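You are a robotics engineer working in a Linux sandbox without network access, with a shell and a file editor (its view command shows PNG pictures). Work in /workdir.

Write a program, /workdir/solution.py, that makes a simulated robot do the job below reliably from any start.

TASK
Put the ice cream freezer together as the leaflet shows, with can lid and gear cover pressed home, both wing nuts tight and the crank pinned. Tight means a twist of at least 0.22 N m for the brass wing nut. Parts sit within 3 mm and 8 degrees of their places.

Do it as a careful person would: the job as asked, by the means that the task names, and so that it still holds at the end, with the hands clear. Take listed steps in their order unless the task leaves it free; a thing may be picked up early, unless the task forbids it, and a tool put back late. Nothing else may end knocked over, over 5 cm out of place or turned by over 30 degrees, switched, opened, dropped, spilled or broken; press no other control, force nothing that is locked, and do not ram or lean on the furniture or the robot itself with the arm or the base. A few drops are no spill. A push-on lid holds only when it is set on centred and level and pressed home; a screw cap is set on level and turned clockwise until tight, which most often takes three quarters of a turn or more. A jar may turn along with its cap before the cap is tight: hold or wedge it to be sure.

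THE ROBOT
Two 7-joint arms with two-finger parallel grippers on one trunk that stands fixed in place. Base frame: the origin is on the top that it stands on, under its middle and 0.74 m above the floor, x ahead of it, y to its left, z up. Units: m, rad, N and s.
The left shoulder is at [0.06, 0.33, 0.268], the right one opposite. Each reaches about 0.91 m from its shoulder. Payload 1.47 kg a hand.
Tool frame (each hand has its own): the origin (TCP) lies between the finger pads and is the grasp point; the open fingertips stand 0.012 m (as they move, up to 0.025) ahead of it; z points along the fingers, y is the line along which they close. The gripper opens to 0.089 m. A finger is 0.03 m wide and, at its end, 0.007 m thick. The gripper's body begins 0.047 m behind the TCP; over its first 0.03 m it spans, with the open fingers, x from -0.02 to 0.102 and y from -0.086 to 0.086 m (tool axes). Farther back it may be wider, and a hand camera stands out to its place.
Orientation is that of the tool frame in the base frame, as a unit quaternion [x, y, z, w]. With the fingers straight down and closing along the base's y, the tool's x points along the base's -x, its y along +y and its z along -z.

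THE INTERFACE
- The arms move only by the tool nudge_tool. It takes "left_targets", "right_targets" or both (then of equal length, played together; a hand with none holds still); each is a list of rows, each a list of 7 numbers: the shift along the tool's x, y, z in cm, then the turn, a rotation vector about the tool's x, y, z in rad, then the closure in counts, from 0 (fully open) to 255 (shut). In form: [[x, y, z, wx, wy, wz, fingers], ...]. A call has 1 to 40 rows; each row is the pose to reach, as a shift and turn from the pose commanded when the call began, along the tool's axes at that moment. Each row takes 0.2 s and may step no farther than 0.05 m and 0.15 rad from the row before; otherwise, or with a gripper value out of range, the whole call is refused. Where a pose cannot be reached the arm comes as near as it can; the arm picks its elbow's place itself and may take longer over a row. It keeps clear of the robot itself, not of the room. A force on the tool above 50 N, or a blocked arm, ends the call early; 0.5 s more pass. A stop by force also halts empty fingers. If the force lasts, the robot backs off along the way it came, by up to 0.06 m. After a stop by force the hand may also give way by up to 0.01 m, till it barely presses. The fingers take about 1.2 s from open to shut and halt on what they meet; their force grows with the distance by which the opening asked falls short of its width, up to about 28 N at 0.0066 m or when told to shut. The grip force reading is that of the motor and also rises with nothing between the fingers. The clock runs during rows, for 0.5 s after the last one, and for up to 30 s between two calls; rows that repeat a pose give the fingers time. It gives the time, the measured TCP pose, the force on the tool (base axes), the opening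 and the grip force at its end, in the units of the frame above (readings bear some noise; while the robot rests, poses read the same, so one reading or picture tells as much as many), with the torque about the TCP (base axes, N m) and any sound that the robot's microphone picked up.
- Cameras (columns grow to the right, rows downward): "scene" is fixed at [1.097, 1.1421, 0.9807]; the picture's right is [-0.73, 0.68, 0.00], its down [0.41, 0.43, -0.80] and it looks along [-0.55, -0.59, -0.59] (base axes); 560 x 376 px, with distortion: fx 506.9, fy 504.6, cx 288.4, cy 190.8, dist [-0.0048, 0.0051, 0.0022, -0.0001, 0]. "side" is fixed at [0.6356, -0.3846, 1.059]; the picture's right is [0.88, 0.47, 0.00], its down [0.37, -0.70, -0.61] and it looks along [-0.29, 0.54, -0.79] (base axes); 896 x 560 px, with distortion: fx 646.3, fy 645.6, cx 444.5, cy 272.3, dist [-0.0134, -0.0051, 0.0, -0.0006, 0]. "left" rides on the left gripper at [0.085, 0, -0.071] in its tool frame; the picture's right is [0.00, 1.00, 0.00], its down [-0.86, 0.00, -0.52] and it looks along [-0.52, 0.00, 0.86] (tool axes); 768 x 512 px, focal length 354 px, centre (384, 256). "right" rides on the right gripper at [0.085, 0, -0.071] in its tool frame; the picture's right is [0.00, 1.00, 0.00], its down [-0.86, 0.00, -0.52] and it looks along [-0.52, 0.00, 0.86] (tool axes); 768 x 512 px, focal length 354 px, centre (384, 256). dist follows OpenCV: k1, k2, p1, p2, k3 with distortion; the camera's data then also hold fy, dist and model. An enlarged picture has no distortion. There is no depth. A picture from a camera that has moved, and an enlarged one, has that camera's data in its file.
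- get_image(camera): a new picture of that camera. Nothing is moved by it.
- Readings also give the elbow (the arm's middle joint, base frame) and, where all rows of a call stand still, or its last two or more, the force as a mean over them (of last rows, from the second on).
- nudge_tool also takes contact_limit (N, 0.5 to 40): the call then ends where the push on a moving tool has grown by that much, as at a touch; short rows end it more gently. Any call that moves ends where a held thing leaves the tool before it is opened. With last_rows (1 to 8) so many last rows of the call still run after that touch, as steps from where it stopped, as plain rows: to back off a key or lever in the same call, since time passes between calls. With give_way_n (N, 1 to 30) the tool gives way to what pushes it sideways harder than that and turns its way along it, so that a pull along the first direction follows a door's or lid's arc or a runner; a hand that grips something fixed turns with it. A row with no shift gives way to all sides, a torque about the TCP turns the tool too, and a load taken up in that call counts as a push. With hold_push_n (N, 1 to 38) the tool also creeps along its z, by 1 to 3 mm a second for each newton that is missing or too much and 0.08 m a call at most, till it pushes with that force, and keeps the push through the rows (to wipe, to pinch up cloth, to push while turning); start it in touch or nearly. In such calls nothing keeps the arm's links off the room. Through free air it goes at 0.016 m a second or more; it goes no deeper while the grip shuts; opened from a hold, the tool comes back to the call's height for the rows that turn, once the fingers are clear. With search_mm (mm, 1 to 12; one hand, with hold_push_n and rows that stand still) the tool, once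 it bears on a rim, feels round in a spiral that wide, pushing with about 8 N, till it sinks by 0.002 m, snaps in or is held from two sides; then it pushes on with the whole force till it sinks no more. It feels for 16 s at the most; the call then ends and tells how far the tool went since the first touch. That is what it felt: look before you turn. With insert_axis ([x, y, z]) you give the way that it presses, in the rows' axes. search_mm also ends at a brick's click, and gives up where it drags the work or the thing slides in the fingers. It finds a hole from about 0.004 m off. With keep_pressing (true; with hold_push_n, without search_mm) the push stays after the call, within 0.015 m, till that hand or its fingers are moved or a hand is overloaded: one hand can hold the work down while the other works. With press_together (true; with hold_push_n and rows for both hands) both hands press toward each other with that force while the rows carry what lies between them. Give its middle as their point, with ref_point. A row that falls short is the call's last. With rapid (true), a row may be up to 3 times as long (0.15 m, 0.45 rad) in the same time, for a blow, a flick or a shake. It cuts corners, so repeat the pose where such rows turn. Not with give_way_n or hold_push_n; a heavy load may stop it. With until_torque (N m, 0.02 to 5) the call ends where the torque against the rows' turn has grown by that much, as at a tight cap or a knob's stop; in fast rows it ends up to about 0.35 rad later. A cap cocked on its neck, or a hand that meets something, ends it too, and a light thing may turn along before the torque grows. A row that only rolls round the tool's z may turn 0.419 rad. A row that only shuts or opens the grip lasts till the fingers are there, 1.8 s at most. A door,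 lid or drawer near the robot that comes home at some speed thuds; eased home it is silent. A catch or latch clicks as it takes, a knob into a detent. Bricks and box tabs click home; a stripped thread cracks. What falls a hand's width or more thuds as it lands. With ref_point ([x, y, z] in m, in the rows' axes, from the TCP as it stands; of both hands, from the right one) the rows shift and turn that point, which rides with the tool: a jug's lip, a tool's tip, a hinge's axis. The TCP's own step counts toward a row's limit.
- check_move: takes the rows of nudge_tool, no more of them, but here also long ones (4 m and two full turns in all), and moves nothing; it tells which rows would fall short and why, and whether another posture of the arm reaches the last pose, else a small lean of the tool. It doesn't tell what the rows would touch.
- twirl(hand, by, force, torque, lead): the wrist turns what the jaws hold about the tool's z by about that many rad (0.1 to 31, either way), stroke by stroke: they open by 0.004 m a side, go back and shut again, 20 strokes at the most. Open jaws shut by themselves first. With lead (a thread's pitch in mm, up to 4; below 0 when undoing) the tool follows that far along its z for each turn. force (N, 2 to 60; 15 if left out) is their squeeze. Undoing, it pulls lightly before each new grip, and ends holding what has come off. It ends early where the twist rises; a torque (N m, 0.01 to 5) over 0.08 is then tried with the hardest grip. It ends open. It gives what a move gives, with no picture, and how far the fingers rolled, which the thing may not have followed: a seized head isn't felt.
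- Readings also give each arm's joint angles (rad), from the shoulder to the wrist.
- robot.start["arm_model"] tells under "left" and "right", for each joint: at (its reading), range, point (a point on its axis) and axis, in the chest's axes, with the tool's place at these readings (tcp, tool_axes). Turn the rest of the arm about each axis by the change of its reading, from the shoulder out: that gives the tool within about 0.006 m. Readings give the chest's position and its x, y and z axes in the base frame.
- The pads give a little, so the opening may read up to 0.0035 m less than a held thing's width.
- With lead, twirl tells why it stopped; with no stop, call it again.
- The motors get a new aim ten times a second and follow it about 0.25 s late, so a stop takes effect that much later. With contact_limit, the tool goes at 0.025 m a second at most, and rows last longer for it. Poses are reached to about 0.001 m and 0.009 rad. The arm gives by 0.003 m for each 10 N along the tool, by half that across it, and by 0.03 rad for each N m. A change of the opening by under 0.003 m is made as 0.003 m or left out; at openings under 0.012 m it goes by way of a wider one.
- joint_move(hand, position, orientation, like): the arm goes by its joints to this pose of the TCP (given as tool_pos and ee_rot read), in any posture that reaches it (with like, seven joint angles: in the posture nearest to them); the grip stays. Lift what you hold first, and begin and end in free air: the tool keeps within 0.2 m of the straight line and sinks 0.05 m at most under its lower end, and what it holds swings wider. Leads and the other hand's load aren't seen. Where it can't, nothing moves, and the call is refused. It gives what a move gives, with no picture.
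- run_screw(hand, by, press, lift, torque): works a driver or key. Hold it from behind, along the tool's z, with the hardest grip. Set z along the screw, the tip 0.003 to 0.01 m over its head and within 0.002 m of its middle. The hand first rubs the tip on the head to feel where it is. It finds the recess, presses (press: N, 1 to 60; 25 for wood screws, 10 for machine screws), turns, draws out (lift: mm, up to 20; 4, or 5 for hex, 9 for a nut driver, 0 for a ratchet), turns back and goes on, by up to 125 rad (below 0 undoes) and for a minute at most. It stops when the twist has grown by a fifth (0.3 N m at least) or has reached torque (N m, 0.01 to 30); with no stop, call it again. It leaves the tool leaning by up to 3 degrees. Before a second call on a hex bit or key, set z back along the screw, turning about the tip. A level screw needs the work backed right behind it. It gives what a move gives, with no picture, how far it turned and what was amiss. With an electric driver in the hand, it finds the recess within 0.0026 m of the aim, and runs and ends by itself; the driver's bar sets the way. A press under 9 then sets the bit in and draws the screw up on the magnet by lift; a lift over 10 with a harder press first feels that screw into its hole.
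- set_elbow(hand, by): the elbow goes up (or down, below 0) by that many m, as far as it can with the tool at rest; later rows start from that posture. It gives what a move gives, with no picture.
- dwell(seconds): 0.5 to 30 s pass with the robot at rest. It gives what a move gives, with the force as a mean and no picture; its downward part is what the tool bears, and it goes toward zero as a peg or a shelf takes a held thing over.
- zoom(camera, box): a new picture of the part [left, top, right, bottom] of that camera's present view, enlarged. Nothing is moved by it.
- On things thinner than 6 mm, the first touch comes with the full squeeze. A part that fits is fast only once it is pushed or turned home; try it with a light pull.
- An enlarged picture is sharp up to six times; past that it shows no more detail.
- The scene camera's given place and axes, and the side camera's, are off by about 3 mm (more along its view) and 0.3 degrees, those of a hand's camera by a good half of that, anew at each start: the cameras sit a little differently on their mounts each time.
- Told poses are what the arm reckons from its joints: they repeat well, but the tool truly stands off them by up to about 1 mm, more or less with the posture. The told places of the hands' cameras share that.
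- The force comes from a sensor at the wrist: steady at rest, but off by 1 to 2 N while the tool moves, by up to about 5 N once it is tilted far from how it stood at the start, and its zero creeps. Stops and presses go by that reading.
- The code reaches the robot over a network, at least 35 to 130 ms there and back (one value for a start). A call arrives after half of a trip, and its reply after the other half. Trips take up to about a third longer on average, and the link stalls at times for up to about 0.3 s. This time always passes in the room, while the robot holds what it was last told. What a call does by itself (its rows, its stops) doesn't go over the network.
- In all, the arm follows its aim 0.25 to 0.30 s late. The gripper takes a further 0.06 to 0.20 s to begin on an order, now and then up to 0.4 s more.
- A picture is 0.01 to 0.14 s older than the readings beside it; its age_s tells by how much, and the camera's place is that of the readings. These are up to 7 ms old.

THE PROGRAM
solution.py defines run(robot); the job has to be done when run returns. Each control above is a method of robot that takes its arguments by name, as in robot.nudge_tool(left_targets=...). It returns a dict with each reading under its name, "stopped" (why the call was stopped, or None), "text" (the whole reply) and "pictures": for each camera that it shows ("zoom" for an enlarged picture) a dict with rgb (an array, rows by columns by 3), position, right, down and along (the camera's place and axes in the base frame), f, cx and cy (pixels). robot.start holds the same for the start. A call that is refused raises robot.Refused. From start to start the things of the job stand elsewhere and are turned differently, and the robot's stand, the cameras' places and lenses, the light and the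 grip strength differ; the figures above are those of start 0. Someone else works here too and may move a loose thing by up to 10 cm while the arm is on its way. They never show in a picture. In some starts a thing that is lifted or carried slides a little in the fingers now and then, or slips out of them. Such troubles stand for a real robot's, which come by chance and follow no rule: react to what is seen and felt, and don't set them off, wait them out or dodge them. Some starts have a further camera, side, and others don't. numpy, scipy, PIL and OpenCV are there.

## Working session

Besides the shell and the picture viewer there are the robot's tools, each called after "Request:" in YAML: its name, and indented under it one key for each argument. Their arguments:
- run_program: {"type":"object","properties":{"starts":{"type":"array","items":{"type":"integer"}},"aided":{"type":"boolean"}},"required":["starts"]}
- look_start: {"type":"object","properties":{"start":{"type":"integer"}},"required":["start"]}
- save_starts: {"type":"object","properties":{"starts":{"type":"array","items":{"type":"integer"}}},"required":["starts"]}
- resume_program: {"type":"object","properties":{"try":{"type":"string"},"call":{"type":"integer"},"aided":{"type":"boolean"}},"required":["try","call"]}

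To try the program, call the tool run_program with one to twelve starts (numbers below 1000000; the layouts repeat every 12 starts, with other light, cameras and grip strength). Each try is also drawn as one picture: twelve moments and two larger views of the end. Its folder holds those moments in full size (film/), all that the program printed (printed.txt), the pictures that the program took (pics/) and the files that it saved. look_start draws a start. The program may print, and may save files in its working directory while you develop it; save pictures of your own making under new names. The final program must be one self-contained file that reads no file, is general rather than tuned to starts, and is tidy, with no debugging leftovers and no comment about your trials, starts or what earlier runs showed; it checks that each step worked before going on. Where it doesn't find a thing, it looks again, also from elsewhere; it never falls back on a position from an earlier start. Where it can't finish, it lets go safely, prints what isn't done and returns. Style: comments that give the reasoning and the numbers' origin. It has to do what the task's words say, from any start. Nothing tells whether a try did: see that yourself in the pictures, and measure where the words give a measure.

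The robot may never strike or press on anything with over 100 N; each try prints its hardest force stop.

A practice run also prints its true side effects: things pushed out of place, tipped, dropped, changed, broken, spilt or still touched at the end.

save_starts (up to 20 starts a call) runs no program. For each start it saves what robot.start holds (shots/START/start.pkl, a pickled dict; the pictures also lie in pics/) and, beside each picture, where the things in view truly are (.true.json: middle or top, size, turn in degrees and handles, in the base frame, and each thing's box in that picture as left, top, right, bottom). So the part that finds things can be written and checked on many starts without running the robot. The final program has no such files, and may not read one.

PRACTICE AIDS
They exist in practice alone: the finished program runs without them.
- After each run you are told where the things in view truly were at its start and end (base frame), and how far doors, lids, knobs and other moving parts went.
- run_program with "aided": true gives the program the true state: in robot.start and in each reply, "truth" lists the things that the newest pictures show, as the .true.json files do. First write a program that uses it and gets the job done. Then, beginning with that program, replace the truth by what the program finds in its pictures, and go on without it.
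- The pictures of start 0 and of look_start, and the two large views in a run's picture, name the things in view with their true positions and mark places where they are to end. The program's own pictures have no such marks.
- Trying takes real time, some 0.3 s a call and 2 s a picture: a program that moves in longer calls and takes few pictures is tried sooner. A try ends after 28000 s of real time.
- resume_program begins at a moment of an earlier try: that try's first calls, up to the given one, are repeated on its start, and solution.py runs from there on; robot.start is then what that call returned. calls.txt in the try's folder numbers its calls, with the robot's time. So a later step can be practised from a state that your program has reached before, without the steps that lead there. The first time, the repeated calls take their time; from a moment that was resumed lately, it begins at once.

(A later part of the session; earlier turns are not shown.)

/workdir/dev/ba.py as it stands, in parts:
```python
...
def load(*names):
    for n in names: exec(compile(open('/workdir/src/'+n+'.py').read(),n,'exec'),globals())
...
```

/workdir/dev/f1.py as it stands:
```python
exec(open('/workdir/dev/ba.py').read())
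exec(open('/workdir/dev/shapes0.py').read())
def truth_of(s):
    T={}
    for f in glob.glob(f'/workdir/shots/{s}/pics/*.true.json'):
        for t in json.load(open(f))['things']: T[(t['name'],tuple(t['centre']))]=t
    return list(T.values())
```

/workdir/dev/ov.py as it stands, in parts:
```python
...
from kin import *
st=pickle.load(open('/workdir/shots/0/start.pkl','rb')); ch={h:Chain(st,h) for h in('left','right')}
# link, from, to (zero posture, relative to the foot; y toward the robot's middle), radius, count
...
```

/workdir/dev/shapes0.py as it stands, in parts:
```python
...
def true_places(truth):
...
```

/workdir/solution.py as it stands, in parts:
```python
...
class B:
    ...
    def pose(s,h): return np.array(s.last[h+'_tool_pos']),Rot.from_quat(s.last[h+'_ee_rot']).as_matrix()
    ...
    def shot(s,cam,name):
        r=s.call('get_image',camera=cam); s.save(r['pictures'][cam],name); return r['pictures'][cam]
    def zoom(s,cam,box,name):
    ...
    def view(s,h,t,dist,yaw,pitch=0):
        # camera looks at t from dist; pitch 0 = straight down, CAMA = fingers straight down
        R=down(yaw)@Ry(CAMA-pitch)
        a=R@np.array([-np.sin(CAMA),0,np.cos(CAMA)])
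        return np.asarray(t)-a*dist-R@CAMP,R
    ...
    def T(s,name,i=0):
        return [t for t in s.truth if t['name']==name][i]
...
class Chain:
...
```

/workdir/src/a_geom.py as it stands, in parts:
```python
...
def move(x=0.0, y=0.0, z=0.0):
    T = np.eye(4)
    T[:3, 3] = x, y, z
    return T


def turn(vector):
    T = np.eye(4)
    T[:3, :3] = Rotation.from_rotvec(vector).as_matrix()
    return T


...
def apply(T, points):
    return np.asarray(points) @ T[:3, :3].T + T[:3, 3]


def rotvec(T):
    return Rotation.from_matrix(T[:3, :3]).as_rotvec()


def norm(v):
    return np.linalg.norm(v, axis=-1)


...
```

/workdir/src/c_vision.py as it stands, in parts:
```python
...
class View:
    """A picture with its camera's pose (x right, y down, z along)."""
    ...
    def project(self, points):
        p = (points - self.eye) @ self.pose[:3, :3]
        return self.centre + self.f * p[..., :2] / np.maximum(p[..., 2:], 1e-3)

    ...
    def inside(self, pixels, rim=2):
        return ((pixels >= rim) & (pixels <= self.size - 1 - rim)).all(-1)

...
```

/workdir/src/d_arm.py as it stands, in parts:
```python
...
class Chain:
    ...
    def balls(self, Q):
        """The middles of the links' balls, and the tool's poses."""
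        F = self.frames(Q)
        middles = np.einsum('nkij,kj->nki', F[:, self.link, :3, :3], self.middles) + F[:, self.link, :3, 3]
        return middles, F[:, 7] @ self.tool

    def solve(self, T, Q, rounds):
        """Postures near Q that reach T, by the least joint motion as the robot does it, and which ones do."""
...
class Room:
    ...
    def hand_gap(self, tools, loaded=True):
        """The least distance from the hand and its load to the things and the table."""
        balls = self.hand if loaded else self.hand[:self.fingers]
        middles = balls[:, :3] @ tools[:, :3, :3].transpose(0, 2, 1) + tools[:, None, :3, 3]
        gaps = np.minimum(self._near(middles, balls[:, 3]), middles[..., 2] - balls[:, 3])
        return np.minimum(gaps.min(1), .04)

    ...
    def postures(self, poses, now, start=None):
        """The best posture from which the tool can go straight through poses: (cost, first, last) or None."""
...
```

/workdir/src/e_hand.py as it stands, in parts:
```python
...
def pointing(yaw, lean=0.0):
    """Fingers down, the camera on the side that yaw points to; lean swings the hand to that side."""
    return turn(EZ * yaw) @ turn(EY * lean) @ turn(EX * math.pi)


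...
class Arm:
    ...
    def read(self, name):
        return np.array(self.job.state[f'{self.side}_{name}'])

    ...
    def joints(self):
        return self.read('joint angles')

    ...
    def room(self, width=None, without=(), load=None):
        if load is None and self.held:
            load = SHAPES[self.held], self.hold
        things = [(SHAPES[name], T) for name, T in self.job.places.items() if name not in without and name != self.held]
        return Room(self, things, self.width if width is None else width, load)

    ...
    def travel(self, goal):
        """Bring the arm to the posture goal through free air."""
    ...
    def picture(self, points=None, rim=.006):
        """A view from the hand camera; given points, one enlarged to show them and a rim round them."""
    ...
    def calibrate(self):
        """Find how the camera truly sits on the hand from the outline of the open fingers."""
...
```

View /tmp/a.png

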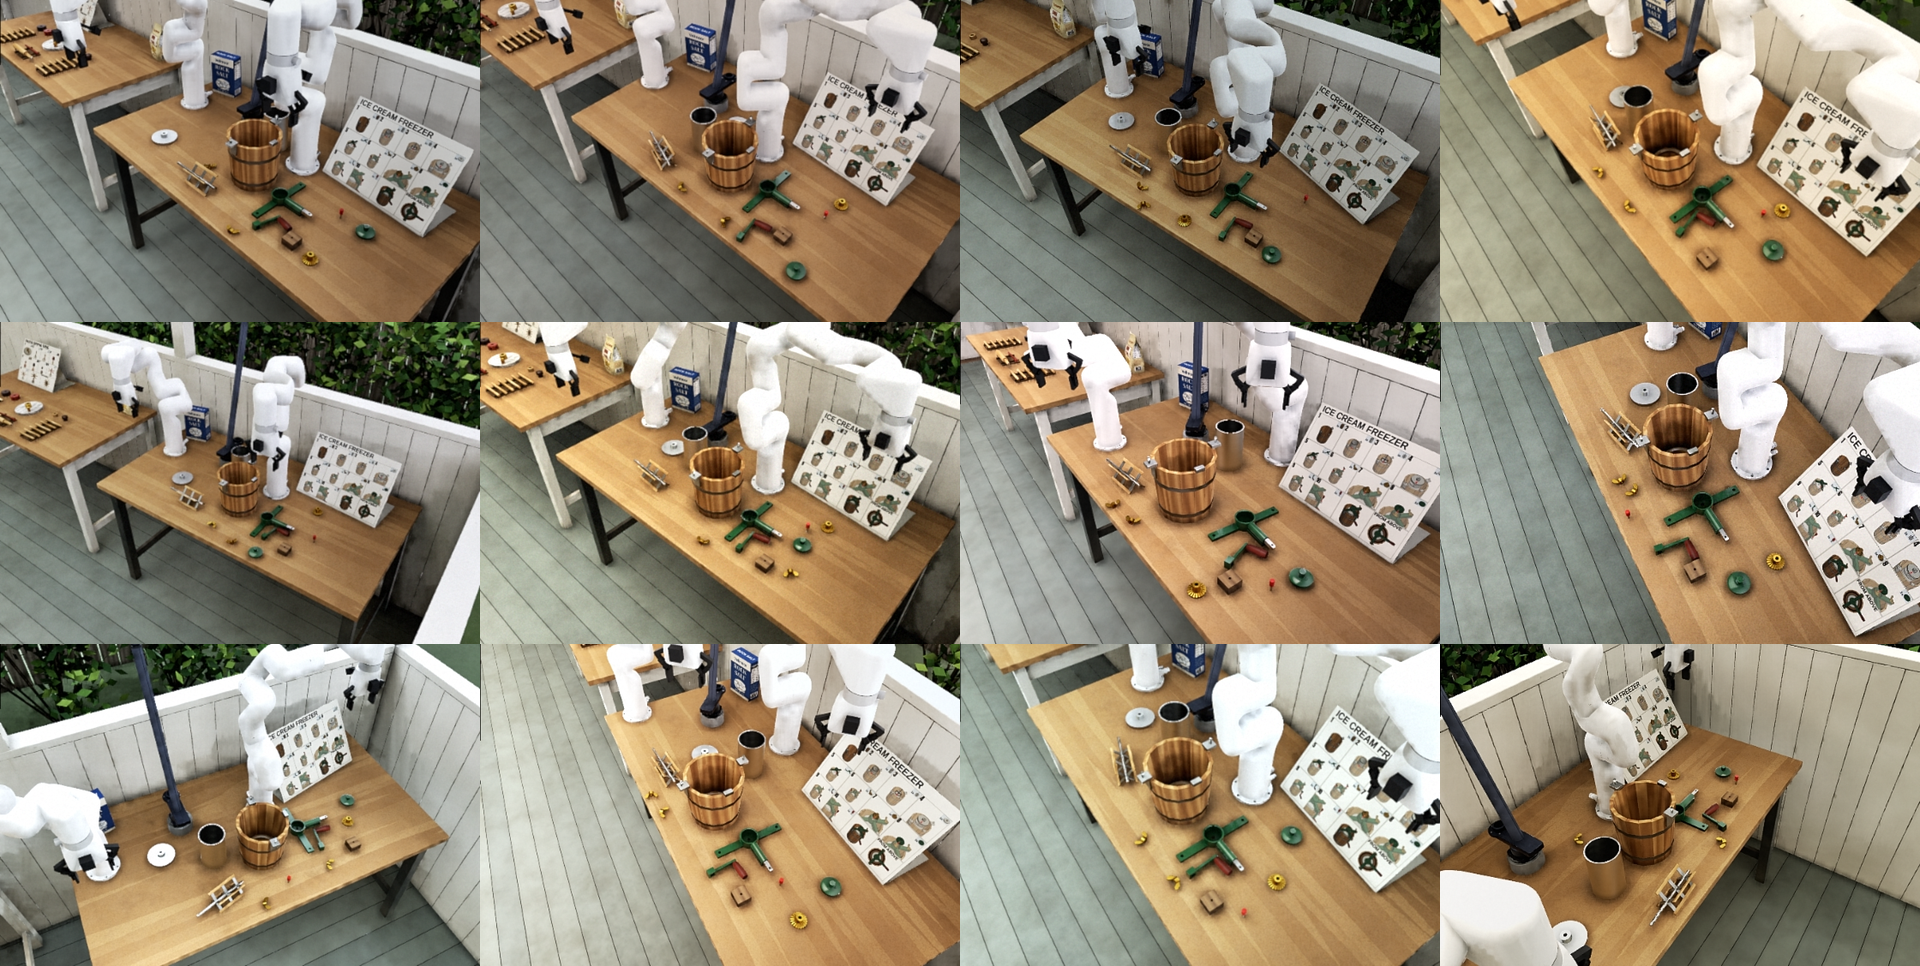

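View /tmp/b.png

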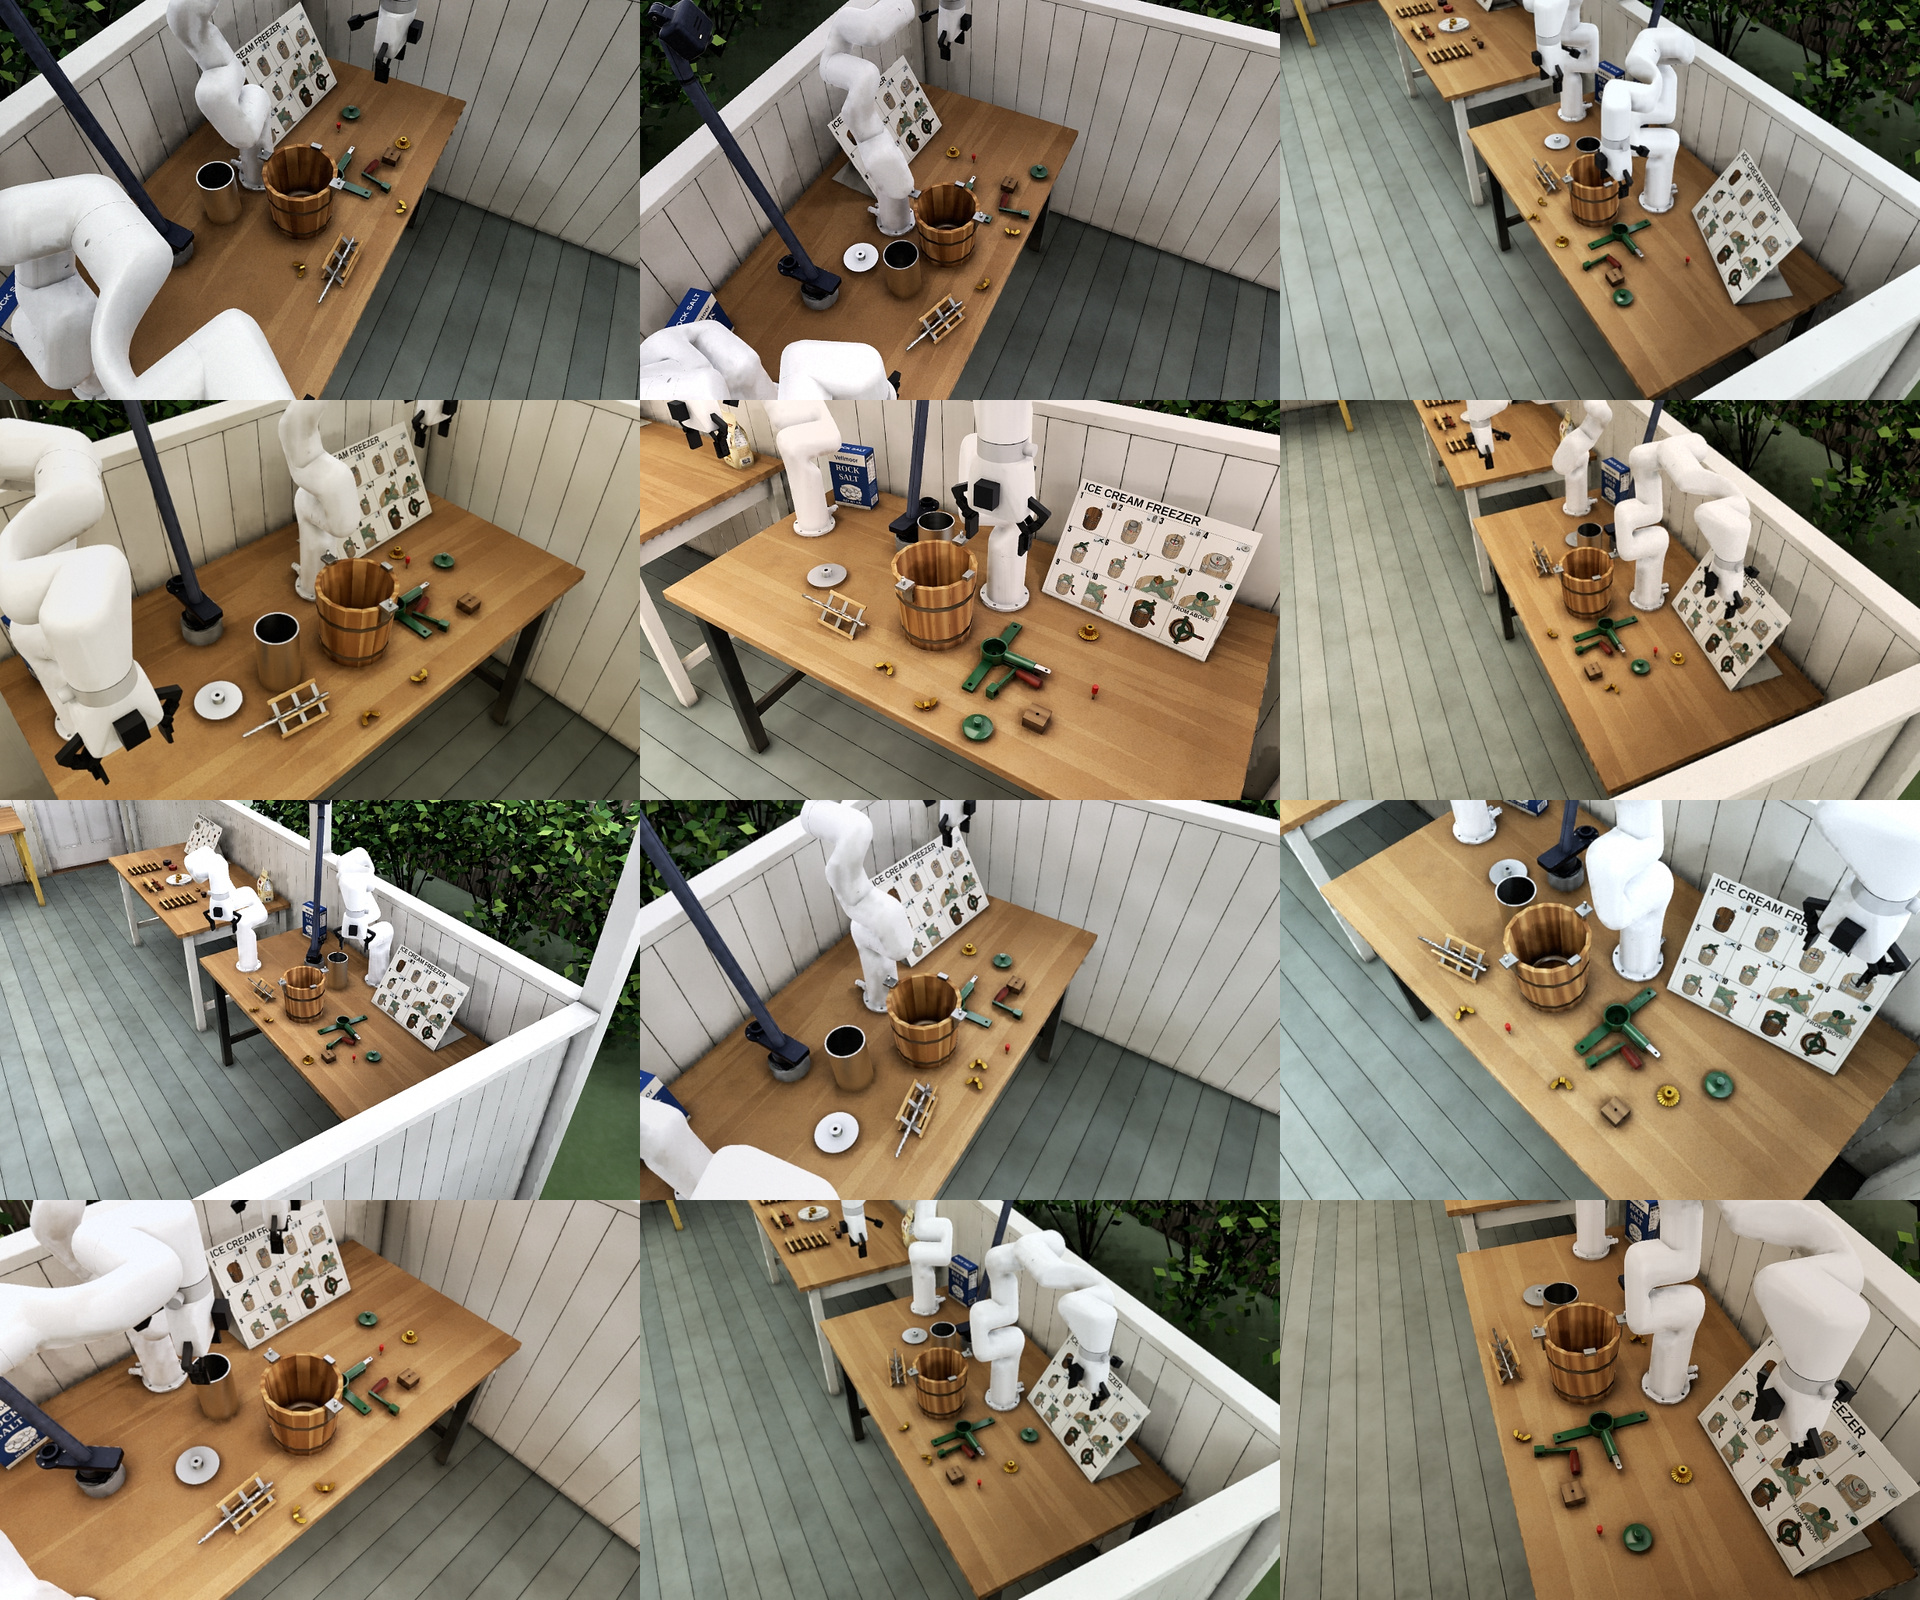

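```bash
cd /workdir; cat > build.py <<'EOF'
import sys,glob
# build.py            -> the final program;  build.py dev/x.py ... -> with development code appended
parts=sorted(glob.glob('/workdir/src/*.py'))
open('/workdir/solution.py','w').write(''.join(open(p).read() for p in parts)+''.join('\n\n'+open(p).read() for p in sys.argv[1:]))
EOF
cp dev/shapes0.py src/b_shapes.py
cat > src/f_job.py <<'EOF'


class Job:
    def __init__(self, robot):
        self.robot, self.state = robot, robot.start
        self.places = {}
        self.wall = []
        self.arms = self.left, self.right = Arm(self, 'left'), Arm(self, 'right')
        self.left.other, self.right.other = self.right, self.left

    def call(self, name, **arguments):
        reply = getattr(self.robot, name)(**arguments)
        if 'left_tool_pos' in reply:
            self.state = reply
        return reply
EOF
cat > /tmp/t.py <<'EOF'
exec(open('/workdir/dev/f1.py').read())
L={}
for s in range(12):
    t=[]
    for k in glob.glob('/workdir/shots/*'):
        k=int(os.path.basename(k))
        if k%12==s: t+=truth_of(k)
    d={}
    for x in t: d[(x['name'],tuple(x['centre']))]=x
    P=true_places(list(d.values()))
    if 'block' not in P: P['block']=move(.382,.57,0) if s!=9 else move(.7765,.343,0)@turn(-EZ*45*DEG)
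    if 'leaflet' not in P: P['leaflet']=move(.03,.66,0)
    L[s]={k:T.round(5).tolist() for k,T in P.items()}
    print(s,len(P))
open('/workdir/dev/layouts.py','w').write('LAYOUTS='+repr(L)+'\n')
st=pickle.load(open('/workdir/shots/0/start.pkl','rb')); print(st.keys()); print(st['pictures']['left'].keys())
EOF
python3 /tmp/t.py; cat runs/003_start9/printed.txt | tail -30
```

```text
0 13
1 13
2 13
3 13
4 13
5 13
6 13
7 13
8 13
9 13
10 13
11 13
dict_keys(['stopped', 'text', 'time_s', 'left_tool_pos', 'left_ee_rot', 'left_wrist_force', 'left_ft_torque', 'left_width', 'left_grasp_force', 'left_joint angles', 'left_elbow', 'right_tool_pos', 'right_ee_rot', 'right_wrist_force', 'right_ft_torque', 'right_width', 'right_grasp_force', 'right_joint angles', 'right_elbow', 'chest position', 'chest axes', 'pictures', 'arm_model'])
dict_keys(['position', 'right', 'down', 'along', 'f', 'cx', 'cy', 'age_s', 'rgb'])
go left [0.4  0.3  0.45] -> [0.3995 0.3    0.45  ] rot err [0.002 0.002 0.   ] stop None F [0.1, -0.2, -0.4] T [0.03, 0.02, 0.01] w 0.0887 0.1 | left joints allow a turn about the tool's z of: [6.283, -0.698]
[0.5066 0.5134 0.3504]
jm left [0.5066 0.5134 0.3504] None [-0.471, 0.157, 0.255, 1.508, -0.316, 1.663, -1.002] 
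go left [0.67   0.589  0.1533] -> [0.6118 0.5618 0.222 ] rot err [ 0.3528 -0.1487  0.7663] stop None F [-0.1, 0.1, -0.6] T [-0.02, 0.03, 0.01] w 0.0887 0.0 | left hand out of reach, approached as far as the arm can: row 12 (row 12: the arm is stretched; short by 0.006 m and 0.052 rad) / left joints allow a turn about the tool's z of: [0.349, -5.76]
go left [0.579  0.6354 0.1381] -> [0.5774 0.5815 0.138 ] rot err [0.0198 0.0052 0.7606] stop stopped in row 7 (left hand): the arm was blocked (forearm on something outside); the commanded pose is now the measured one F [-0.1, 0.0, -0.2] T [0.0, -0.01, 0.0] w 0.0887 0.1 | left joints allow a turn about the tool's z of: [0.175, -6.283] / the left forearm leant on something, up to 100 N / hardest press of base, trunk or arm so far: 44 N / stops so far: 1 / stopped in row 7 (left hand): the arm was blocked (forearm on something outside); the commanded pose is now the measured one
go left [0.5774 0.5815 0.3   ] -> [0.5784 0.5803 0.1829] rot err [ 0.0191 -0.0013 -0.0077] stop stopped in row 3 (left hand): the arm was blocked (forearm on something outside); the commanded pose is now the measured one F [0.9, 0.7, -3.5] T [-0.06, 0.03, 0.0] w 0.0887 0.0 | left joints allow a turn about the tool's z of: [0.175, -6.283] / the left forearm leant on something, up to 57 N / hardest press of base, trunk or arm so far: 55 N / stops so far: 2 / stopped in row 3 (left hand): the arm was blocked (forearm on something outside); the commanded pose is now the measured one
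go left [0.706  0.446  0.1553] -> [0.5799 0.58   0.1834] rot err [ 0.0601 -0.7702  0.0322] stop stopped in row 2 (left hand): the arm was blocked; the commanded pose is now the measured one F [0.2, 0.0, -0.2] T [0.0, 0.04, 0.01] w 0.0887 0.1 | left joints allow a turn about the tool's z of: [0.175, -6.283] / the left forearm leant on something, up to 35 N / hardest press of base, trunk or arm so far: 55 N / stops so far: 3 / stopped in row 2 (left hand): the arm was blocked; the commanded pose is now the measured one
go left [0.615  0.4924 0.1401] -> [0.6161 0.4541 0.1416] rot err [ 0.0097 -0.0095  0.542 ] stop stopped in row 9 (left hand): the arm was blocked (forearm on something outside); the commanded pose is now the measured one F [0.2, 0.1, 0.1] T [-0.02, 0.03, -0.01] w 0.0887 0.0 | left hand out of reach, approached as far as the arm can: row 9 (row 9: joint 7 at its end (1 is at the shoulder); short by 0.004 m and 0.07 rad) / left joints allow a turn about the tool's z of: [0.175, -6.283] / the left forearm leant on something, up to 27 N / hardest press of base, trunk or arm so far: 55 N / stops so far: 4 / stopped in row 9 (left hand): the arm was blocked (forearm on something outside); the commanded pose is now the measured one
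go left [0.796  0.518  0.1483] -> [0.688  0.4792 0.2389] rot err [-0.0319 -0.4814 -0.0918] stop None F [0.1, -0.3, 0.3] T [0.02, 0.01, 0.01] w 0.0887 0.1 | left hand out of reach, approached as far as the arm can: row 3 (row 3: joint 7 at its end (1 is at the shoulder); short by 0.024 m and 0.087 rad) / left joints allow a turn about the tool's z of: [0.0, -6.109] / hardest press of base, trunk or arm so far: 55 N / stops so far: 4
go left [0.705  0.5644 0.1331] -> [0.7045 0.5298 0.1331] rot err [0.0055 0.0051 0.5329] stop stopped in row 8 (left hand): the arm was blocked (forearm on something outside); the commanded pose is now the measured one F [0.6, -1.6, 2.5] T [0.13, 0.14, 0.04] w 0.0887 0.2 | left hand out of reach, approached as far as the arm can: row 7 (row 7: joint 7 at its end (1 is at the shoulder); short by 0.006 m and 0.105 rad) / left joints allow a turn about the tool's z of: [0.0, -6.109] / the left forearm leant on something, up to 32 N / hardest press of base, trunk or arm so far: 55 N / stops so far: 5 / stopped in row 8 (left hand): the arm was blocked (forearm on something outside); the commanded pose is now the measured one
go left [0.7045 0.5298 0.3   ] -> [0.7039 0.5302 0.2074] rot err [-0.0003  0.002   0.0039] stop None F [0.0, -0.2, -0.1] T [0.02, 0.01, -0.01] w 0.0887 0.1 | left hand out of reach, approached as far as the arm can: row 2 (row 2: joint 7 at its end (1 is at the shoulder); short by 0.007 m and 0.0 rad) / left joints allow a turn about the tool's z of: [0.0, -6.109] / hardest press of base, trunk or arm so far: 55 N / stops so far: 5
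go left [0.724  0.286  0.1483] -> [0.7136 0.4021 0.1762] rot err [-0.0302 -0.3715 -0.0709] stop None F [0.4, 0.6, -0.2] T [-0.06, 0.06, 0.01] w 0.0887 0.0 | left hand out of reach, approached as far as the arm can: row 4 (row 4: joint 7 at its end (1 is at the shoulder); short by 0.035 m and 0.122 rad) / left joints allow a turn about the tool's z of: [0.0, -6.109] / hardest press of base, trunk or arm so far: 55 N / stops so far: 5
go left [0.633  0.2396 0.1331] -> [0.6365 0.2414 0.1431] rot err [-0.0412  0.0361  0.0047] stop None F [6.7, 6.3, 17.9] T [-1.39, 1.97, -0.17] w 0.0887 0.1 | left joints allow a turn about the tool's z of: [1.571, -4.538] / hardest press of base, trunk or arm so far: 55 N / stops so far: 5
go left [0.633  0.3324 0.1331] -> [0.6308 0.3263 0.1277] rot err [ 0.0404 -0.0453  0.0374] stop None F [0.0, -0.1, 0.3] T [0.02, 0.01, 0.0] w 0.0887 0.1 | left hand out of reach, approached as far as the arm can: row 11 (row 11: joint 7 at its end (1 is at the shoulder); short by 0.003 m and 0.052 rad) / left joints allow a turn about the tool's z of: [0.0, -6.109] / the left forearm leant on something, up to 16 N / hardest press of base, trunk or arm so far: 55 N / stops so far: 5
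go left [0.6308 0.3263 0.3   ] -> [0.631  0.3291 0.2107] rot err [0.0045 0.0072 0.0155] stop None F [0.0, 0.0, 0.1] T [0.01, 0.01, 0.0] w 0.0887 0.0 | left hand out of reach, approached as far as the arm can: row 3 (row 3: joint 7 at its end (1 is at the shoulder); short by 0.044 m and 0.0 rad) / left joints allow a turn about the tool's z of: [0.0, -6.109] / the left forearm leant on something, up to 17 N / hardest press of base, trunk or arm so far: 55 N / stops so far: 5
go left [0.621  0.352  0.2713] -> [0.62   0.3488 0.2633] rot err [-0.0338 -0.1059 -0.0841] stop None F [0.0, 0.2, -0.3] T [-0.02, 0.03, 0.02] w 0.0887 0.0 | left hand out of reach, approached as far as the arm can: row 8 (row 8: joint 7 at its end (1 is at the shoulder); short by 0.009 m and 0.14 rad) / left joints allow a turn about the tool's z of: [0.0, -6.109] / hardest press of base, trunk or arm so far: 55 N / stops so far: 5
go left [0.4641 0.4538 0.2197] -> [0.4642 0.2554 0.2183] rot err [0.004  0.0006 1.3593] stop stopped in row 2 (left hand): the arm was blocked (upper arm on something outside); the commanded pose is now the measured one F [0.1, -0.2, -0.2] T [0.03, 0.02, 0.0] w 0.0887 0.0 | left joints allow a turn about the tool's z of: [1.745, -4.887] / the left upper arm leant on something, up to 38 N / hardest press of base, trunk or arm so far: 55 N / stops so far: 6 / stopped in row 2 (left hand): the arm was blocked (upper arm on something outside); the commanded pose is now the measured one
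go left [0.3461 0.0712 0.3137] -> [0.3955 0.1034 0.3296] rot err [-0.0866  0.2335 -0.2107] stop None F [0.0, 0.0, 0.2] T [0.01, 0.0, 0.0] w 0.0887 0.1 | left hand out of reach, approached as far as the arm can: row 6 (row 6: the arm would meet the other arm; short by 0.012 m and 0.07 rad) / left joints allow a turn about the tool's z of: [2.094, -4.538] / hardest press of base, trunk or arm so far: 55 N / stops so far: 6
go left [0.3461 0.2748 0.3137] -> [0.383  0.1309 0.3305] rot err [0.1259 0.1773 1.0088] stop stopped in row 4 (left hand): the force on the tool passed its limit at 79 N (the readings are from after the stop) (hand on the other arm); the commanded pose is now the measured one F [1.0, -4.5, -0.1] T [0.36, 0.14, 0.31] w 0.0887 0.0 | left joints allow a turn about the tool's z of: [1.92, -0.873] / the left wrist leant on something, up to 19 N / hardest press of base, trunk or arm so far: 55 N / stops so far: 7, the hardest at 79 N / stopped in row 4 (left hand): the force on the tool passed its limit at 79 N (the readings are from after the stop) (hand on the other arm); the commanded pose is now the measured one
```

```bash
cd /workdir; cat > dev/common.py <<'EOF'
import json, pickle, time
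np.set_printoptions(precision=3,suppress=True,linewidth=170)
def layout_of(start):
    # the layout is told by the truth of the tub
    t=true_places(start['truth'])
    return min(LAYOUTS,key=lambda s:sum(norm(np.array(LAYOUTS[s][k])[:2,3]-t[k][:2,3]) for k in t if k[:3]!='nut' and k not in('leaflet','block')))
def aid(job,s=None):
    s=layout_of(job.robot.start) if s is None else s
    job.places={k:np.array(T) for k,T in LAYOUTS[s].items()}
    L=job.places['leaflet']; n=job.places['tub'][:3,0]
    job.wall=[(n,n@L[:3,3]-.2)]
    print('layout',s)
def save_view(view,name,arm=None,**extra):
    cv2.imwrite(name+'.png',view.rgb[...,::-1])
    j=dict(position=view.pose[:3,3].tolist(),right=view.pose[:3,0].tolist(),down=view.pose[:3,1].tolist(),along=view.pose[:3,2].tolist(),f=view.f,cx=view.centre[0]+.5,cy=view.centre[1]+.5,**extra)
    if arm: j.update(side=arm.side,tool=arm.pose.tolist(),width=arm.width,joints=arm.joints.tolist(),mount=arm.mount.tolist())
    json.dump(j,open(name+'.json','w'))
EOF
cat > dev/fake.py <<'EOF'
import pickle
class Fake:
    class Refused(Exception): pass
    def __init__(s,n):
        s.start=pickle.load(open(f'/workdir/shots/{n}/start.pkl','rb')); s.st=dict(s.start); s.ch={k:Chain(s.start,k) for k in('left','right')}; s.t=0; s.calls=0
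        s.aim={k:s.ch[k].pose(np.array(s.st[k+'_joint angles'])) for k in s.ch}
        for k in s.ch: s.set(k,np.array(s.st[k+'_joint angles']))
        s.start=dict(s.st)
    def set(s,h,q):
        T=s.ch[h].pose(q); s.st=dict(s.st); s.st[h+'_joint angles']=q; s.st[h+'_tool_pos']=T[:3,3]; s.st[h+'_ee_rot']=Rotation.from_matrix(T[:3,:3]).as_quat(); s.st['time_s']=s.t; s.calls+=1
    def joint_move(s,hand,position,orientation,like):
        s.t+=.8+1.1*np.abs(np.array(like)-s.st[hand+'_joint angles']).max(); s.set(hand,np.array(like)); s.aim[hand]=s.ch[hand].pose(np.array(like)); return s.st
    def nudge_tool(s,**k):
        for h in s.ch:
            rows=k.get(h+'_targets')
            if not rows: continue
            q=np.array(s.st[h+'_joint angles'])
            for r in rows:
                T=s.aim[h]@move(*np.array(r[:3])/100)@turn(r[3:6]); Q,ok=s.ch[h].solve(T,q[None],10); q=Q[0]; s.t+=.2
                if not ok[0]: print('FAKE: row not reached',h,q)
            s.aim[h]=T; s.t+=.5; s.set(h,q); s.st[h+'_width']=float(np.interp(rows[-1][6],(0,64,128,169,201,255),(OPEN,.0668,.0439,.03,.0187,0)))
        return s.st
    def get_image(s,camera): s.t+=2; return {'pictures':{camera:s.start['pictures'][camera]}}
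    def zoom(s,camera,box): s.t+=2; return {'pictures':{'zoom':s.start['pictures'][camera]}}
EOF
cat > dev/photo.py <<'EOF'
def aim_at(arm,point,dist,yaw,lean):
    C=pointing(yaw,lean)@arm.mount; C[:3,3]=point-C[:3,2]*dist
    return C@inv(arm.mount)
def run(robot,s=None):
    job=Job(robot); aid(job,s); real=s is None
    for arm in job.arms:
        if real:
            ok=arm.calibrate(); d=inv(MOUNT)@arm.mount; print(arm.side,ok,d[:3,3]*1000,rotvec(d)*1000)
    todo=[('crank',None,.15),('pin',None,.11),('cover',None,.12),('gear',None,.12),('frame',None,.2),('nut 1',None,.11),('lid',None,.15),('dasher',None,.2),('can',(0,0,.14),.17),('tub',(0,0,.15),.26)]
    home={a.side:a.joints for a in job.arms}; last=None
    for name,pt,dist in todo:
        T=job.places[name]; S=SHAPES[name]; p=apply(T,S.middle if pt is None else pt); n=0
        arm=job.left if p[1]>.1 else job.right
        if last and last is not arm: last.travel(home[last.side])
        last=arm
        for yaw,lean in ((0,-31),(0,25),(72,5),(144,25),(216,5),(288,25)):
            t=time.time(); room=arm.room()
            for dy,dl,dd in((0,0,1),(20,0,1),(-20,0,1),(0,0,1.3),(0,-20,1),(30,-20,1.3),(-30,-20,1.3),(180,0,1.2)):
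                G=aim_at(arm,p,dist*dd,(yaw+dy)*DEG,(lean+dl)*DEG)
                r=room.hand_gap(G[None])[0]>.012 and room.postures([G],arm.joints)
                if r: break
            if not r: print(name,yaw,'none'); continue
            try: arm.travel(r[1])
            except Trouble as e: print(name,yaw,e); continue
            if not real: print(name,yaw,'cost %.2f'%r[0],r[1],'t %.2f'%(time.time()-t)); continue
            key=name.replace(' ','')
            pts=apply(T,S.faces.reshape(-1,3))
            save_view(arm.picture(pts),f'{key}_{n}',arm)
            for k,(c,rim) in enumerate({'frame':[((0,0,.02),.035),((0,.12,.02),.02),((.105,0,.008),.02),((-.105,0,.008),.02)],'tub':[((.105,0,.205),.025),((-.105,0,.205),.025),((0,.088,.19),.025)],'crank':[((0,0,0),.02)],'dasher':[((0,0,.01),.03),((0,0,.195),.02)]}.get(name,[])):
                c=apply(T,c); v=View(robot.start['pictures'][arm.side],arm.pose@arm.mount)
                if v.inside(v.project(c),30) and n%2==(k%2): save_view(arm.picture(c,rim),f'{key}_{n}_{k}',arm)
            n+=1
        print(name,n,job.state['time_s'])
    print(job.state['text'][-300:] if real else robot.t)
EOF
python3 build.py dev/layouts.py dev/common.py dev/photo.py; cat > /tmp/t.py <<'EOF'
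exec(open('/workdir/solution.py').read()); exec(open('/workdir/dev/fake.py').read())
run(Fake(6),6)
EOF
time python3 /tmp/t.py
```

```text
layout 6Traceback (most recent call last):
  File "/tmp/t.py", line 2, in <module>
    run(Fake(6),6)
    ~~~^^^^^^^^^^^
  File "<string>", line 913, in run
  File "<string>", line 643, in postures
  File "<string>", line 602, in arm_gap
  File "<string>", line 532, in balls
ValueError: operands could not be broadcast together with shapes (31,39,3) (39,31,3) 

real	0m0.932s
user	0m0.999s
sys	0m0.069s
```

```bash
cd /workdir; python3 - <<'EOF'
p='src/d_arm.py'; s=open(p).read()
s=s.replace("""        middles = np.einsum('nkij,kj->nki', F[:, self.link, :3, :3], self.middles) + F[:, self.link, :3, 3]
        return middles, F[:, 7] @ self.tool""","""        links = F[:, self.link]
        return np.einsum('nkij,kj->nki', links[..., :3, :3], self.middles) + links[..., :3, 3], F[:, 7] @ self.tool""")
open(p,'w').write(s)
EOF
python3 build.py dev/layouts.py dev/common.py dev/photo.py; time python3 /tmp/t.py
```

```text
layout 6
crank 0 cost 2.09 [ 0.111  0.301 -0.074  2.301 -1.744  0.001  1.788] t 0.53
crank 0 cost 1.45 [0.138 0.829 0.001 1.262 0.057 1.483 0.119] t 0.18
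crank 72 cost 0.78 [0.14  0.432 0.007 1.946 0.118 0.782 1.316] t 0.12
crank 144 cost 0.69 [0.149 0.282 0.027 2.311 0.876 0.235 1.859] t 0.07
crank 216 cost 1.94 [ 0.178  0.398  0.006  2.02  -0.106  0.667 -2.251] t 0.17
crank 288 cost 0.90 [ 0.333  0.635 -0.002  1.621 -0.372  1.184 -0.733] t 0.12
crank 0 22.9611791707176
pin 0 cost 0.93 [ 0.115  0.443 -0.073  2.271 -0.018 -0.112  0.076] t 0.20
pin 0 cost 1.06 [0.033 1.101 0.002 0.82  0.012 1.656 0.032] t 0.21
pin 72 cost 0.83 [0.045 0.692 0.012 1.595 0.1   0.88  1.245] t 0.11
pin 144 cost 0.61 [0.023 0.583 0.007 1.883 0.673 0.387 1.948] t 0.12
pin 216 cost 2.02 [ 0.036  0.72  -0.01   1.57  -0.066  0.784 -2.441] t 0.21
pin 288 cost 0.89 [ 0.167  0.827 -0.024  1.351 -0.399  1.197 -0.918] t 0.09
pin 0 47.32652632063983
cover 0 cost 1.15 [-0.24   0.443  0.081  2.404 -0.237 -0.244  0.068] t 0.26
cover 0 cost 1.05 [-0.075  0.903 -0.     1.169 -0.032  1.505 -0.067] t 0.25
cover 72 cost 0.77 [-0.088  0.562  0.009  1.795  0.103  0.82   1.103] t 0.10
cover 144 cost 0.63 [-0.156  0.466  0.042  2.047  0.757  0.405  1.72 ] t 0.11
cover 216 cost 1.97 [-0.086  0.573 -0.009  1.806 -0.062  0.688 -2.561] t 0.21
cover 288 cost 0.92 [ 0.06   0.661 -0.022  1.632 -0.457  1.055 -0.947] t 0.08
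cover 0 71.10895041249229
gear 0 cost 1.26 [ 0.312  0.572 -0.02   1.926 -0.858  0.186  1.108] t 0.20
gear 0 cost 0.82 [0.283 0.952 0.008 1.038 0.06  1.212 0.787] t 0.26
gear 72 cost 0.40 [0.303 0.919 0.015 1.196 0.088 1.029 1.522] t 0.06
gear 144 cost 0.75 [0.275 0.712 0.035 1.708 0.367 0.328 2.483] t 0.09
gear 216 cost 2.30 [ 0.313  0.923 -0.01   1.206 -0.05   0.94  -2.529] t 0.58
gear 288 cost 0.96 [ 0.458  1.111 -0.055  0.855 -0.36   1.364 -1.07 ] t 0.25
gear 0 93.03525088345167
frame 0 cost 2.11 [ 0.012 -0.17  -0.013  2.77  -1.29   0.     1.286] t 0.08
frame 0 cost 1.25 [ 0.126  0.56  -0.003  1.623  0.054  1.392  0.101] t 0.06
frame 72 cost 0.76 [ 0.084  0.073 -0.009  2.306  0.121  0.787  1.243] t 0.05
frame 144 cost 0.86 [ 0.118 -0.2   -0.003  2.785  0.894  0.27   1.791] t 0.06
frame 216 cost 2.13 [-0.404 -0.053  0.645  2.465 -0.057  0.663 -2.23 ] t 0.24
frame 288 cost 1.17 [ 0.43   0.361 -0.003  1.953 -0.347  1.155 -0.637] t 0.32
frame 0 114.75458740144413
nut 1 0 cost 1.90 [ 0.12   0.819  0.336  1.454 -0.033  1.402 -2.709] t 0.09
nut 1 0 cost 1.51 [ 0.428  0.547 -0.008  1.835  0.194  1.17   0.309] t 0.74
nut 1 72 cost 0.86 [ 0.473  0.334 -0.008  2.22  -0.098  0.651 -0.709] t 0.22
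nut 1 144 cost 0.84 [ 0.335  0.465 -0.     1.948  0.417  1.029  0.693] t 0.27
nut 1 216 cost 2.25 [ 0.117  0.54   0.359  1.835 -0.108  1.046 -2.728] t 0.47
nut 1 288 cost 1.99 [0.342 0.36  0.041 2.196 0.704 0.683 1.062] t 0.69
nut 1 0 147.47705898225368
lid 0 cost 1.85 [ 0.81  -0.117  0.066  2.627  0.481  1.053 -2.598] t 1.77
lid 0 cost 1.46 [ 0.968 -0.163  0.021  2.735  0.481  0.88   0.623] t 0.07
lid 72 cost 3.98 [ 1.292 -0.34  -0.002  2.876  0.004  0.693  0.032] t 0.18
lid 144 cost 3.97 [ 1.415 -0.545  0.026  2.915 -0.106  0.773 -1.523] t 0.09
lid 216 cost 3.05 [ 1.311 -0.424  0.009  2.976 -0.137  0.55  -1.985] t 0.19
lid 288 cost 4.25 [ 0.96  -0.497  0.1    3.065  0.897  0.589  1.195] t 0.29
lid 0 172.57250469653277
dasher 0 cost 4.86 [ 1.531 -0.97  -0.479  3.066 -1.008  1.248  2.076] t 0.11
dasher 0 cost 1.36 [ 1.276 -0.053 -0.942  2.406  0.108  1.182  0.283] t 0.26
dasher 72 cost 0.91 [ 0.653 -0.479 -0.032  2.779 -0.084  0.913 -0.577] t 0.28
dasher 144 cost 1.82 [ 1.111 -0.634 -0.02   2.968 -0.551  0.957 -1.06 ] t 0.05
dasher 216 cost 3.78 [ 0.894 -0.969 -0.475  3.028 -0.466  0.986 -2.923] t 0.07
dasher 288 cost 2.56 [ 0.017 -0.488 -0.046  2.863  0.477  0.973  0.923] t 0.09
dasher 0 191.14093349057134
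can 0 cost 3.93 [ 2.384 -1.025 -0.302  2.854 -0.666  1.672  2.329] t 5.36
can 0 cost 3.70 [-0.536 -0.911  0.875  2.425  0.656  1.877 -0.004] t 5.46
can 72 cost 6.19 [ 2.409 -1.144 -0.741  2.476 -0.508  1.872 -2.497] t 3.18
can 144 cost 3.80 [ 2.251 -0.89  -1.042  2.37  -0.395  1.647  0.944] t 0.29
can 216 none
can 288 cost 1.54 [ 2.309 -0.717 -0.925  2.447 -0.393  1.63   0.451] t 0.04
can 0 233.1149672453453
tub 0 cost 2.04 [ 0.991 -0.232  0.092  2.188 -0.55   0.988  1.346] t 0.04
tub 0 cost 1.19 [ 0.592  0.758 -0.012  0.829  0.258  1.915  0.626] t 0.07
tub 72 cost 2.63 [ 0.824 -0.111 -0.021  2.003  0.13   1.017 -0.507] t 0.11
tub 144 cost 1.13 [ 1.279 -0.093 -0.02   2.085 -0.477  1.179 -1.411] t 0.16
tub 216 cost 1.38 [ 1.727 -0.316 -0.742  2.094 -0.261  1.213 -2.683] t 0.06
tub 288 cost 2.20 [ 0.516 -0.148 -0.08   2.149  0.469  1.128  1.493] t 0.07
tub 0 261.0544747462066
261.0544747462066
real	0m28.728s
user	0m27.800s
sys	0m0.974s
```

Request:
run_program:
  starts: [6]
  aided: true

```text
start 6: the program ran to its end; ended at 310 s after 205 calls; force stops 0; side effects: pressed on summer walls with the arm or base; picture: runs/008_start6/film.png
truly, at the start (base frame, m): ice cream tub middle [0.388, 0.039, 0.11], turned 40.0 degrees; cream can middle [0.134, 0.143, 0.078], turned 47.0 degrees; ice cream dasher middle [0.282, -0.201, 0.032], turned -130.0 degrees; gear frame middle [0.485, 0.259, 0.016], turned 40.0 degrees; bevel gear middle [0.701, 0.127, 0.013], turned 118.0 degrees; freezer crank middle [0.587, 0.242, 0.013], turned 64.0 degrees; crank pin middle [0.672, 0.308, 0.02], turned -136.0 degrees; brass wing nut middle [0.483, -0.105, 0.009], turned -97.0 degrees; brass wing nut middle [0.422, -0.185, 0.009], turned -52.0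 degrees; gear cover middle [0.629, 0.382, 0.018], turned 4.0 degrees; leaflet middle [0.322, 0.54, 0.133], turned 45.0 degrees
truly, at the end (base frame, m): ice cream tub middle [0.388, 0.039, 0.11], turned 40.0 degrees; cream can middle [0.134, 0.143, 0.078], turned 47.0 degrees; ice cream dasher middle [0.282, -0.201, 0.032], turned -130.0 degrees; gear frame middle [0.396, 0.283, 0.016], turned 41.0 degrees; bevel gear middle [0.701, 0.127, 0.013], turned 118.0 degrees; freezer crank middle [0.587, 0.242, 0.013], turned 64.0 degrees; crank pin middle [0.672, 0.308, 0.02], turned -136.0 degrees; cream can lid middle [0.133, -0.072, 0.014], turned -104.0 degrees; brass wing nut middle [0.483, -0.105, 0.009], turned -97.0 degrees; brass wing nut middle [0.422, -0.185, 0.009], turned -52.0 degrees; gear cover middle [0.629, 0.382, 0.018], turned 4.0 degrees; leaflet middle [0.322, 0.54, 0.133], turned 45.0 degrees; pin block middle [0.672, 0.206, 0.014], turned 45.0 degrees
layout 6
left True [ 0.185 -0.246 -1.006] [ 0.097 -0.595 -2.402]
right True [ 0.638 -0.287  0.014] [-0.086 -0.052 -0.829]
crank 6 29.0
pin 6 58.5
cover 6 86.7
gear 6 112.9
frame 6 141.4
nut 1 6 184.2
lid 6 213.1
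dasher 6 235.3
can 0 the left arm was stopped on its way: stopped (left hand): the arm was blocked (upper arm on something outside); the commanded pose is now the measured one
can 72 the left arm was stopped on its way: stopped (left hand): the arm was blocked (upper arm on something outside); the commanded pose is now the measured one
can 144 the left arm was stopped on its way: stopped (left hand): the arm was blocked (upper arm on something outside); the commanded pose is now the measured one
can 216 none
can 288 the left arm was stopped on its way: stopped (left hand): the arm was blocked (upper arm on something outside); the commanded pose is now the measured one
can 1 279.1
tub 6 309.5

right_grasp_force: 0.1
right_joint angles: [0.508, -0.148, -0.066, 2.15, 0.466, 1.124, 1.501]
right_elbow: [0.069, -0.3289, 0.5659]
chest position: [0.0001, -0.0, 0.268]
chest axes: [[1.0, 0.0, 0.0], [0.0, 1.0, 0.0], [0.0, 0.0, 1.0]]
hardest press of base, trunk or arm so far: 153 N
stops so far: 4
```

View /workdir/runs/008_start6/film.png

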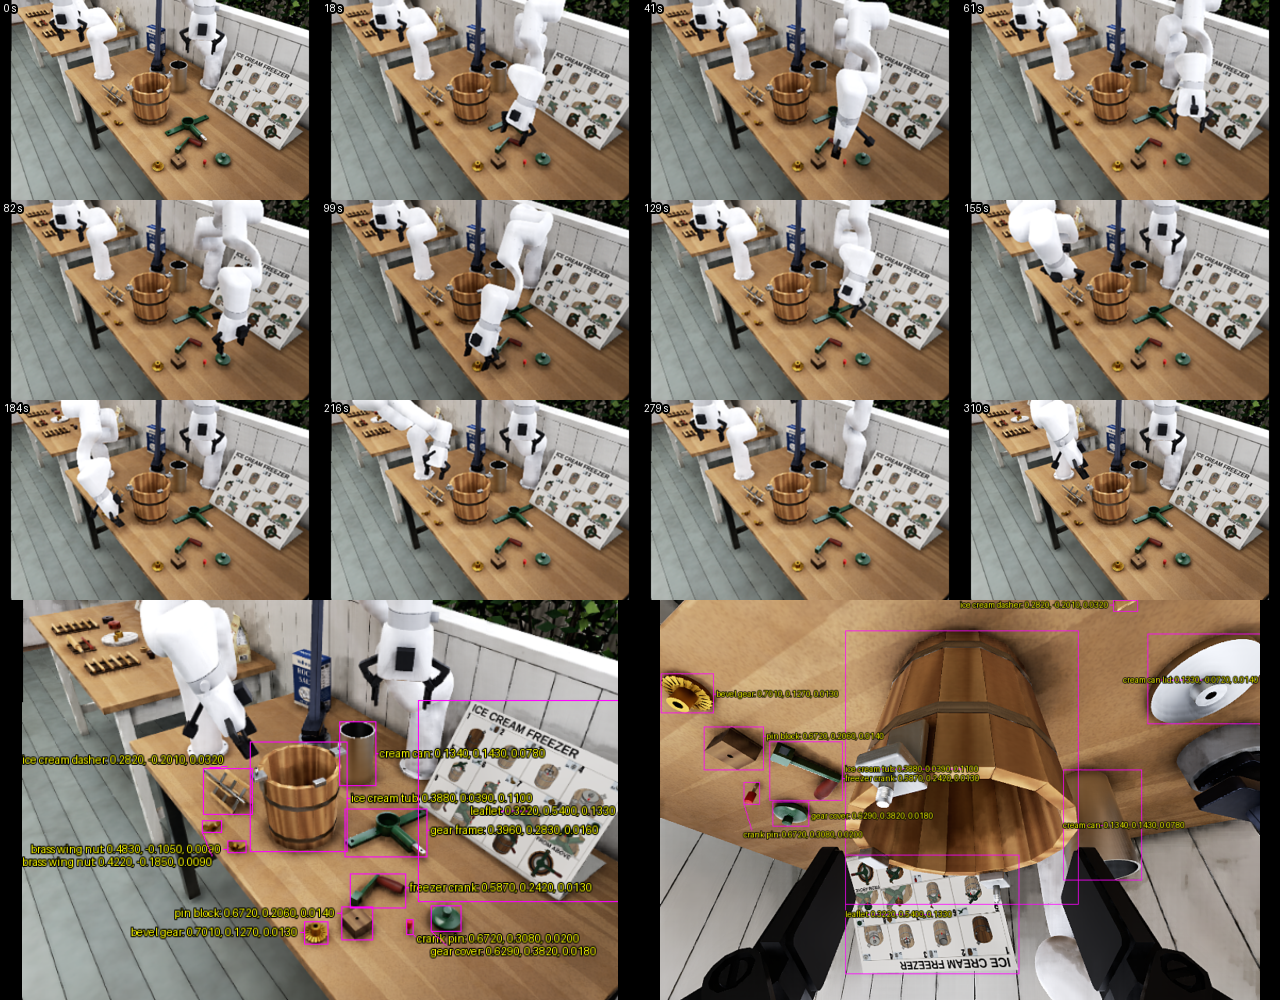

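```bash
cd /workdir; grep -n -B3 -A1 -i "blocked" runs/008_start6/calls.txt | cut -c1-400 | head -50; sed -n 1,8p runs/008_start6/calls.txt | cut -c1-300; ls runs/008_start6/film
```

```text
1 0.2 s zoom
2 0.4 s zoom
3 0.7 s zoom
4 0.8 s zoom
5 4.3 s joint_move
6 6.5 s joint_move
7 6.6 s zoom
8 6.7 s zoom
00_0s.png
01_18s.png
02_41s.png
03_61s.png
04_82s.png
05_99s.png
06_129s.png
07_155s.png
08_184s.png
09_216s.png
10_279s.png
11_310s.png
```

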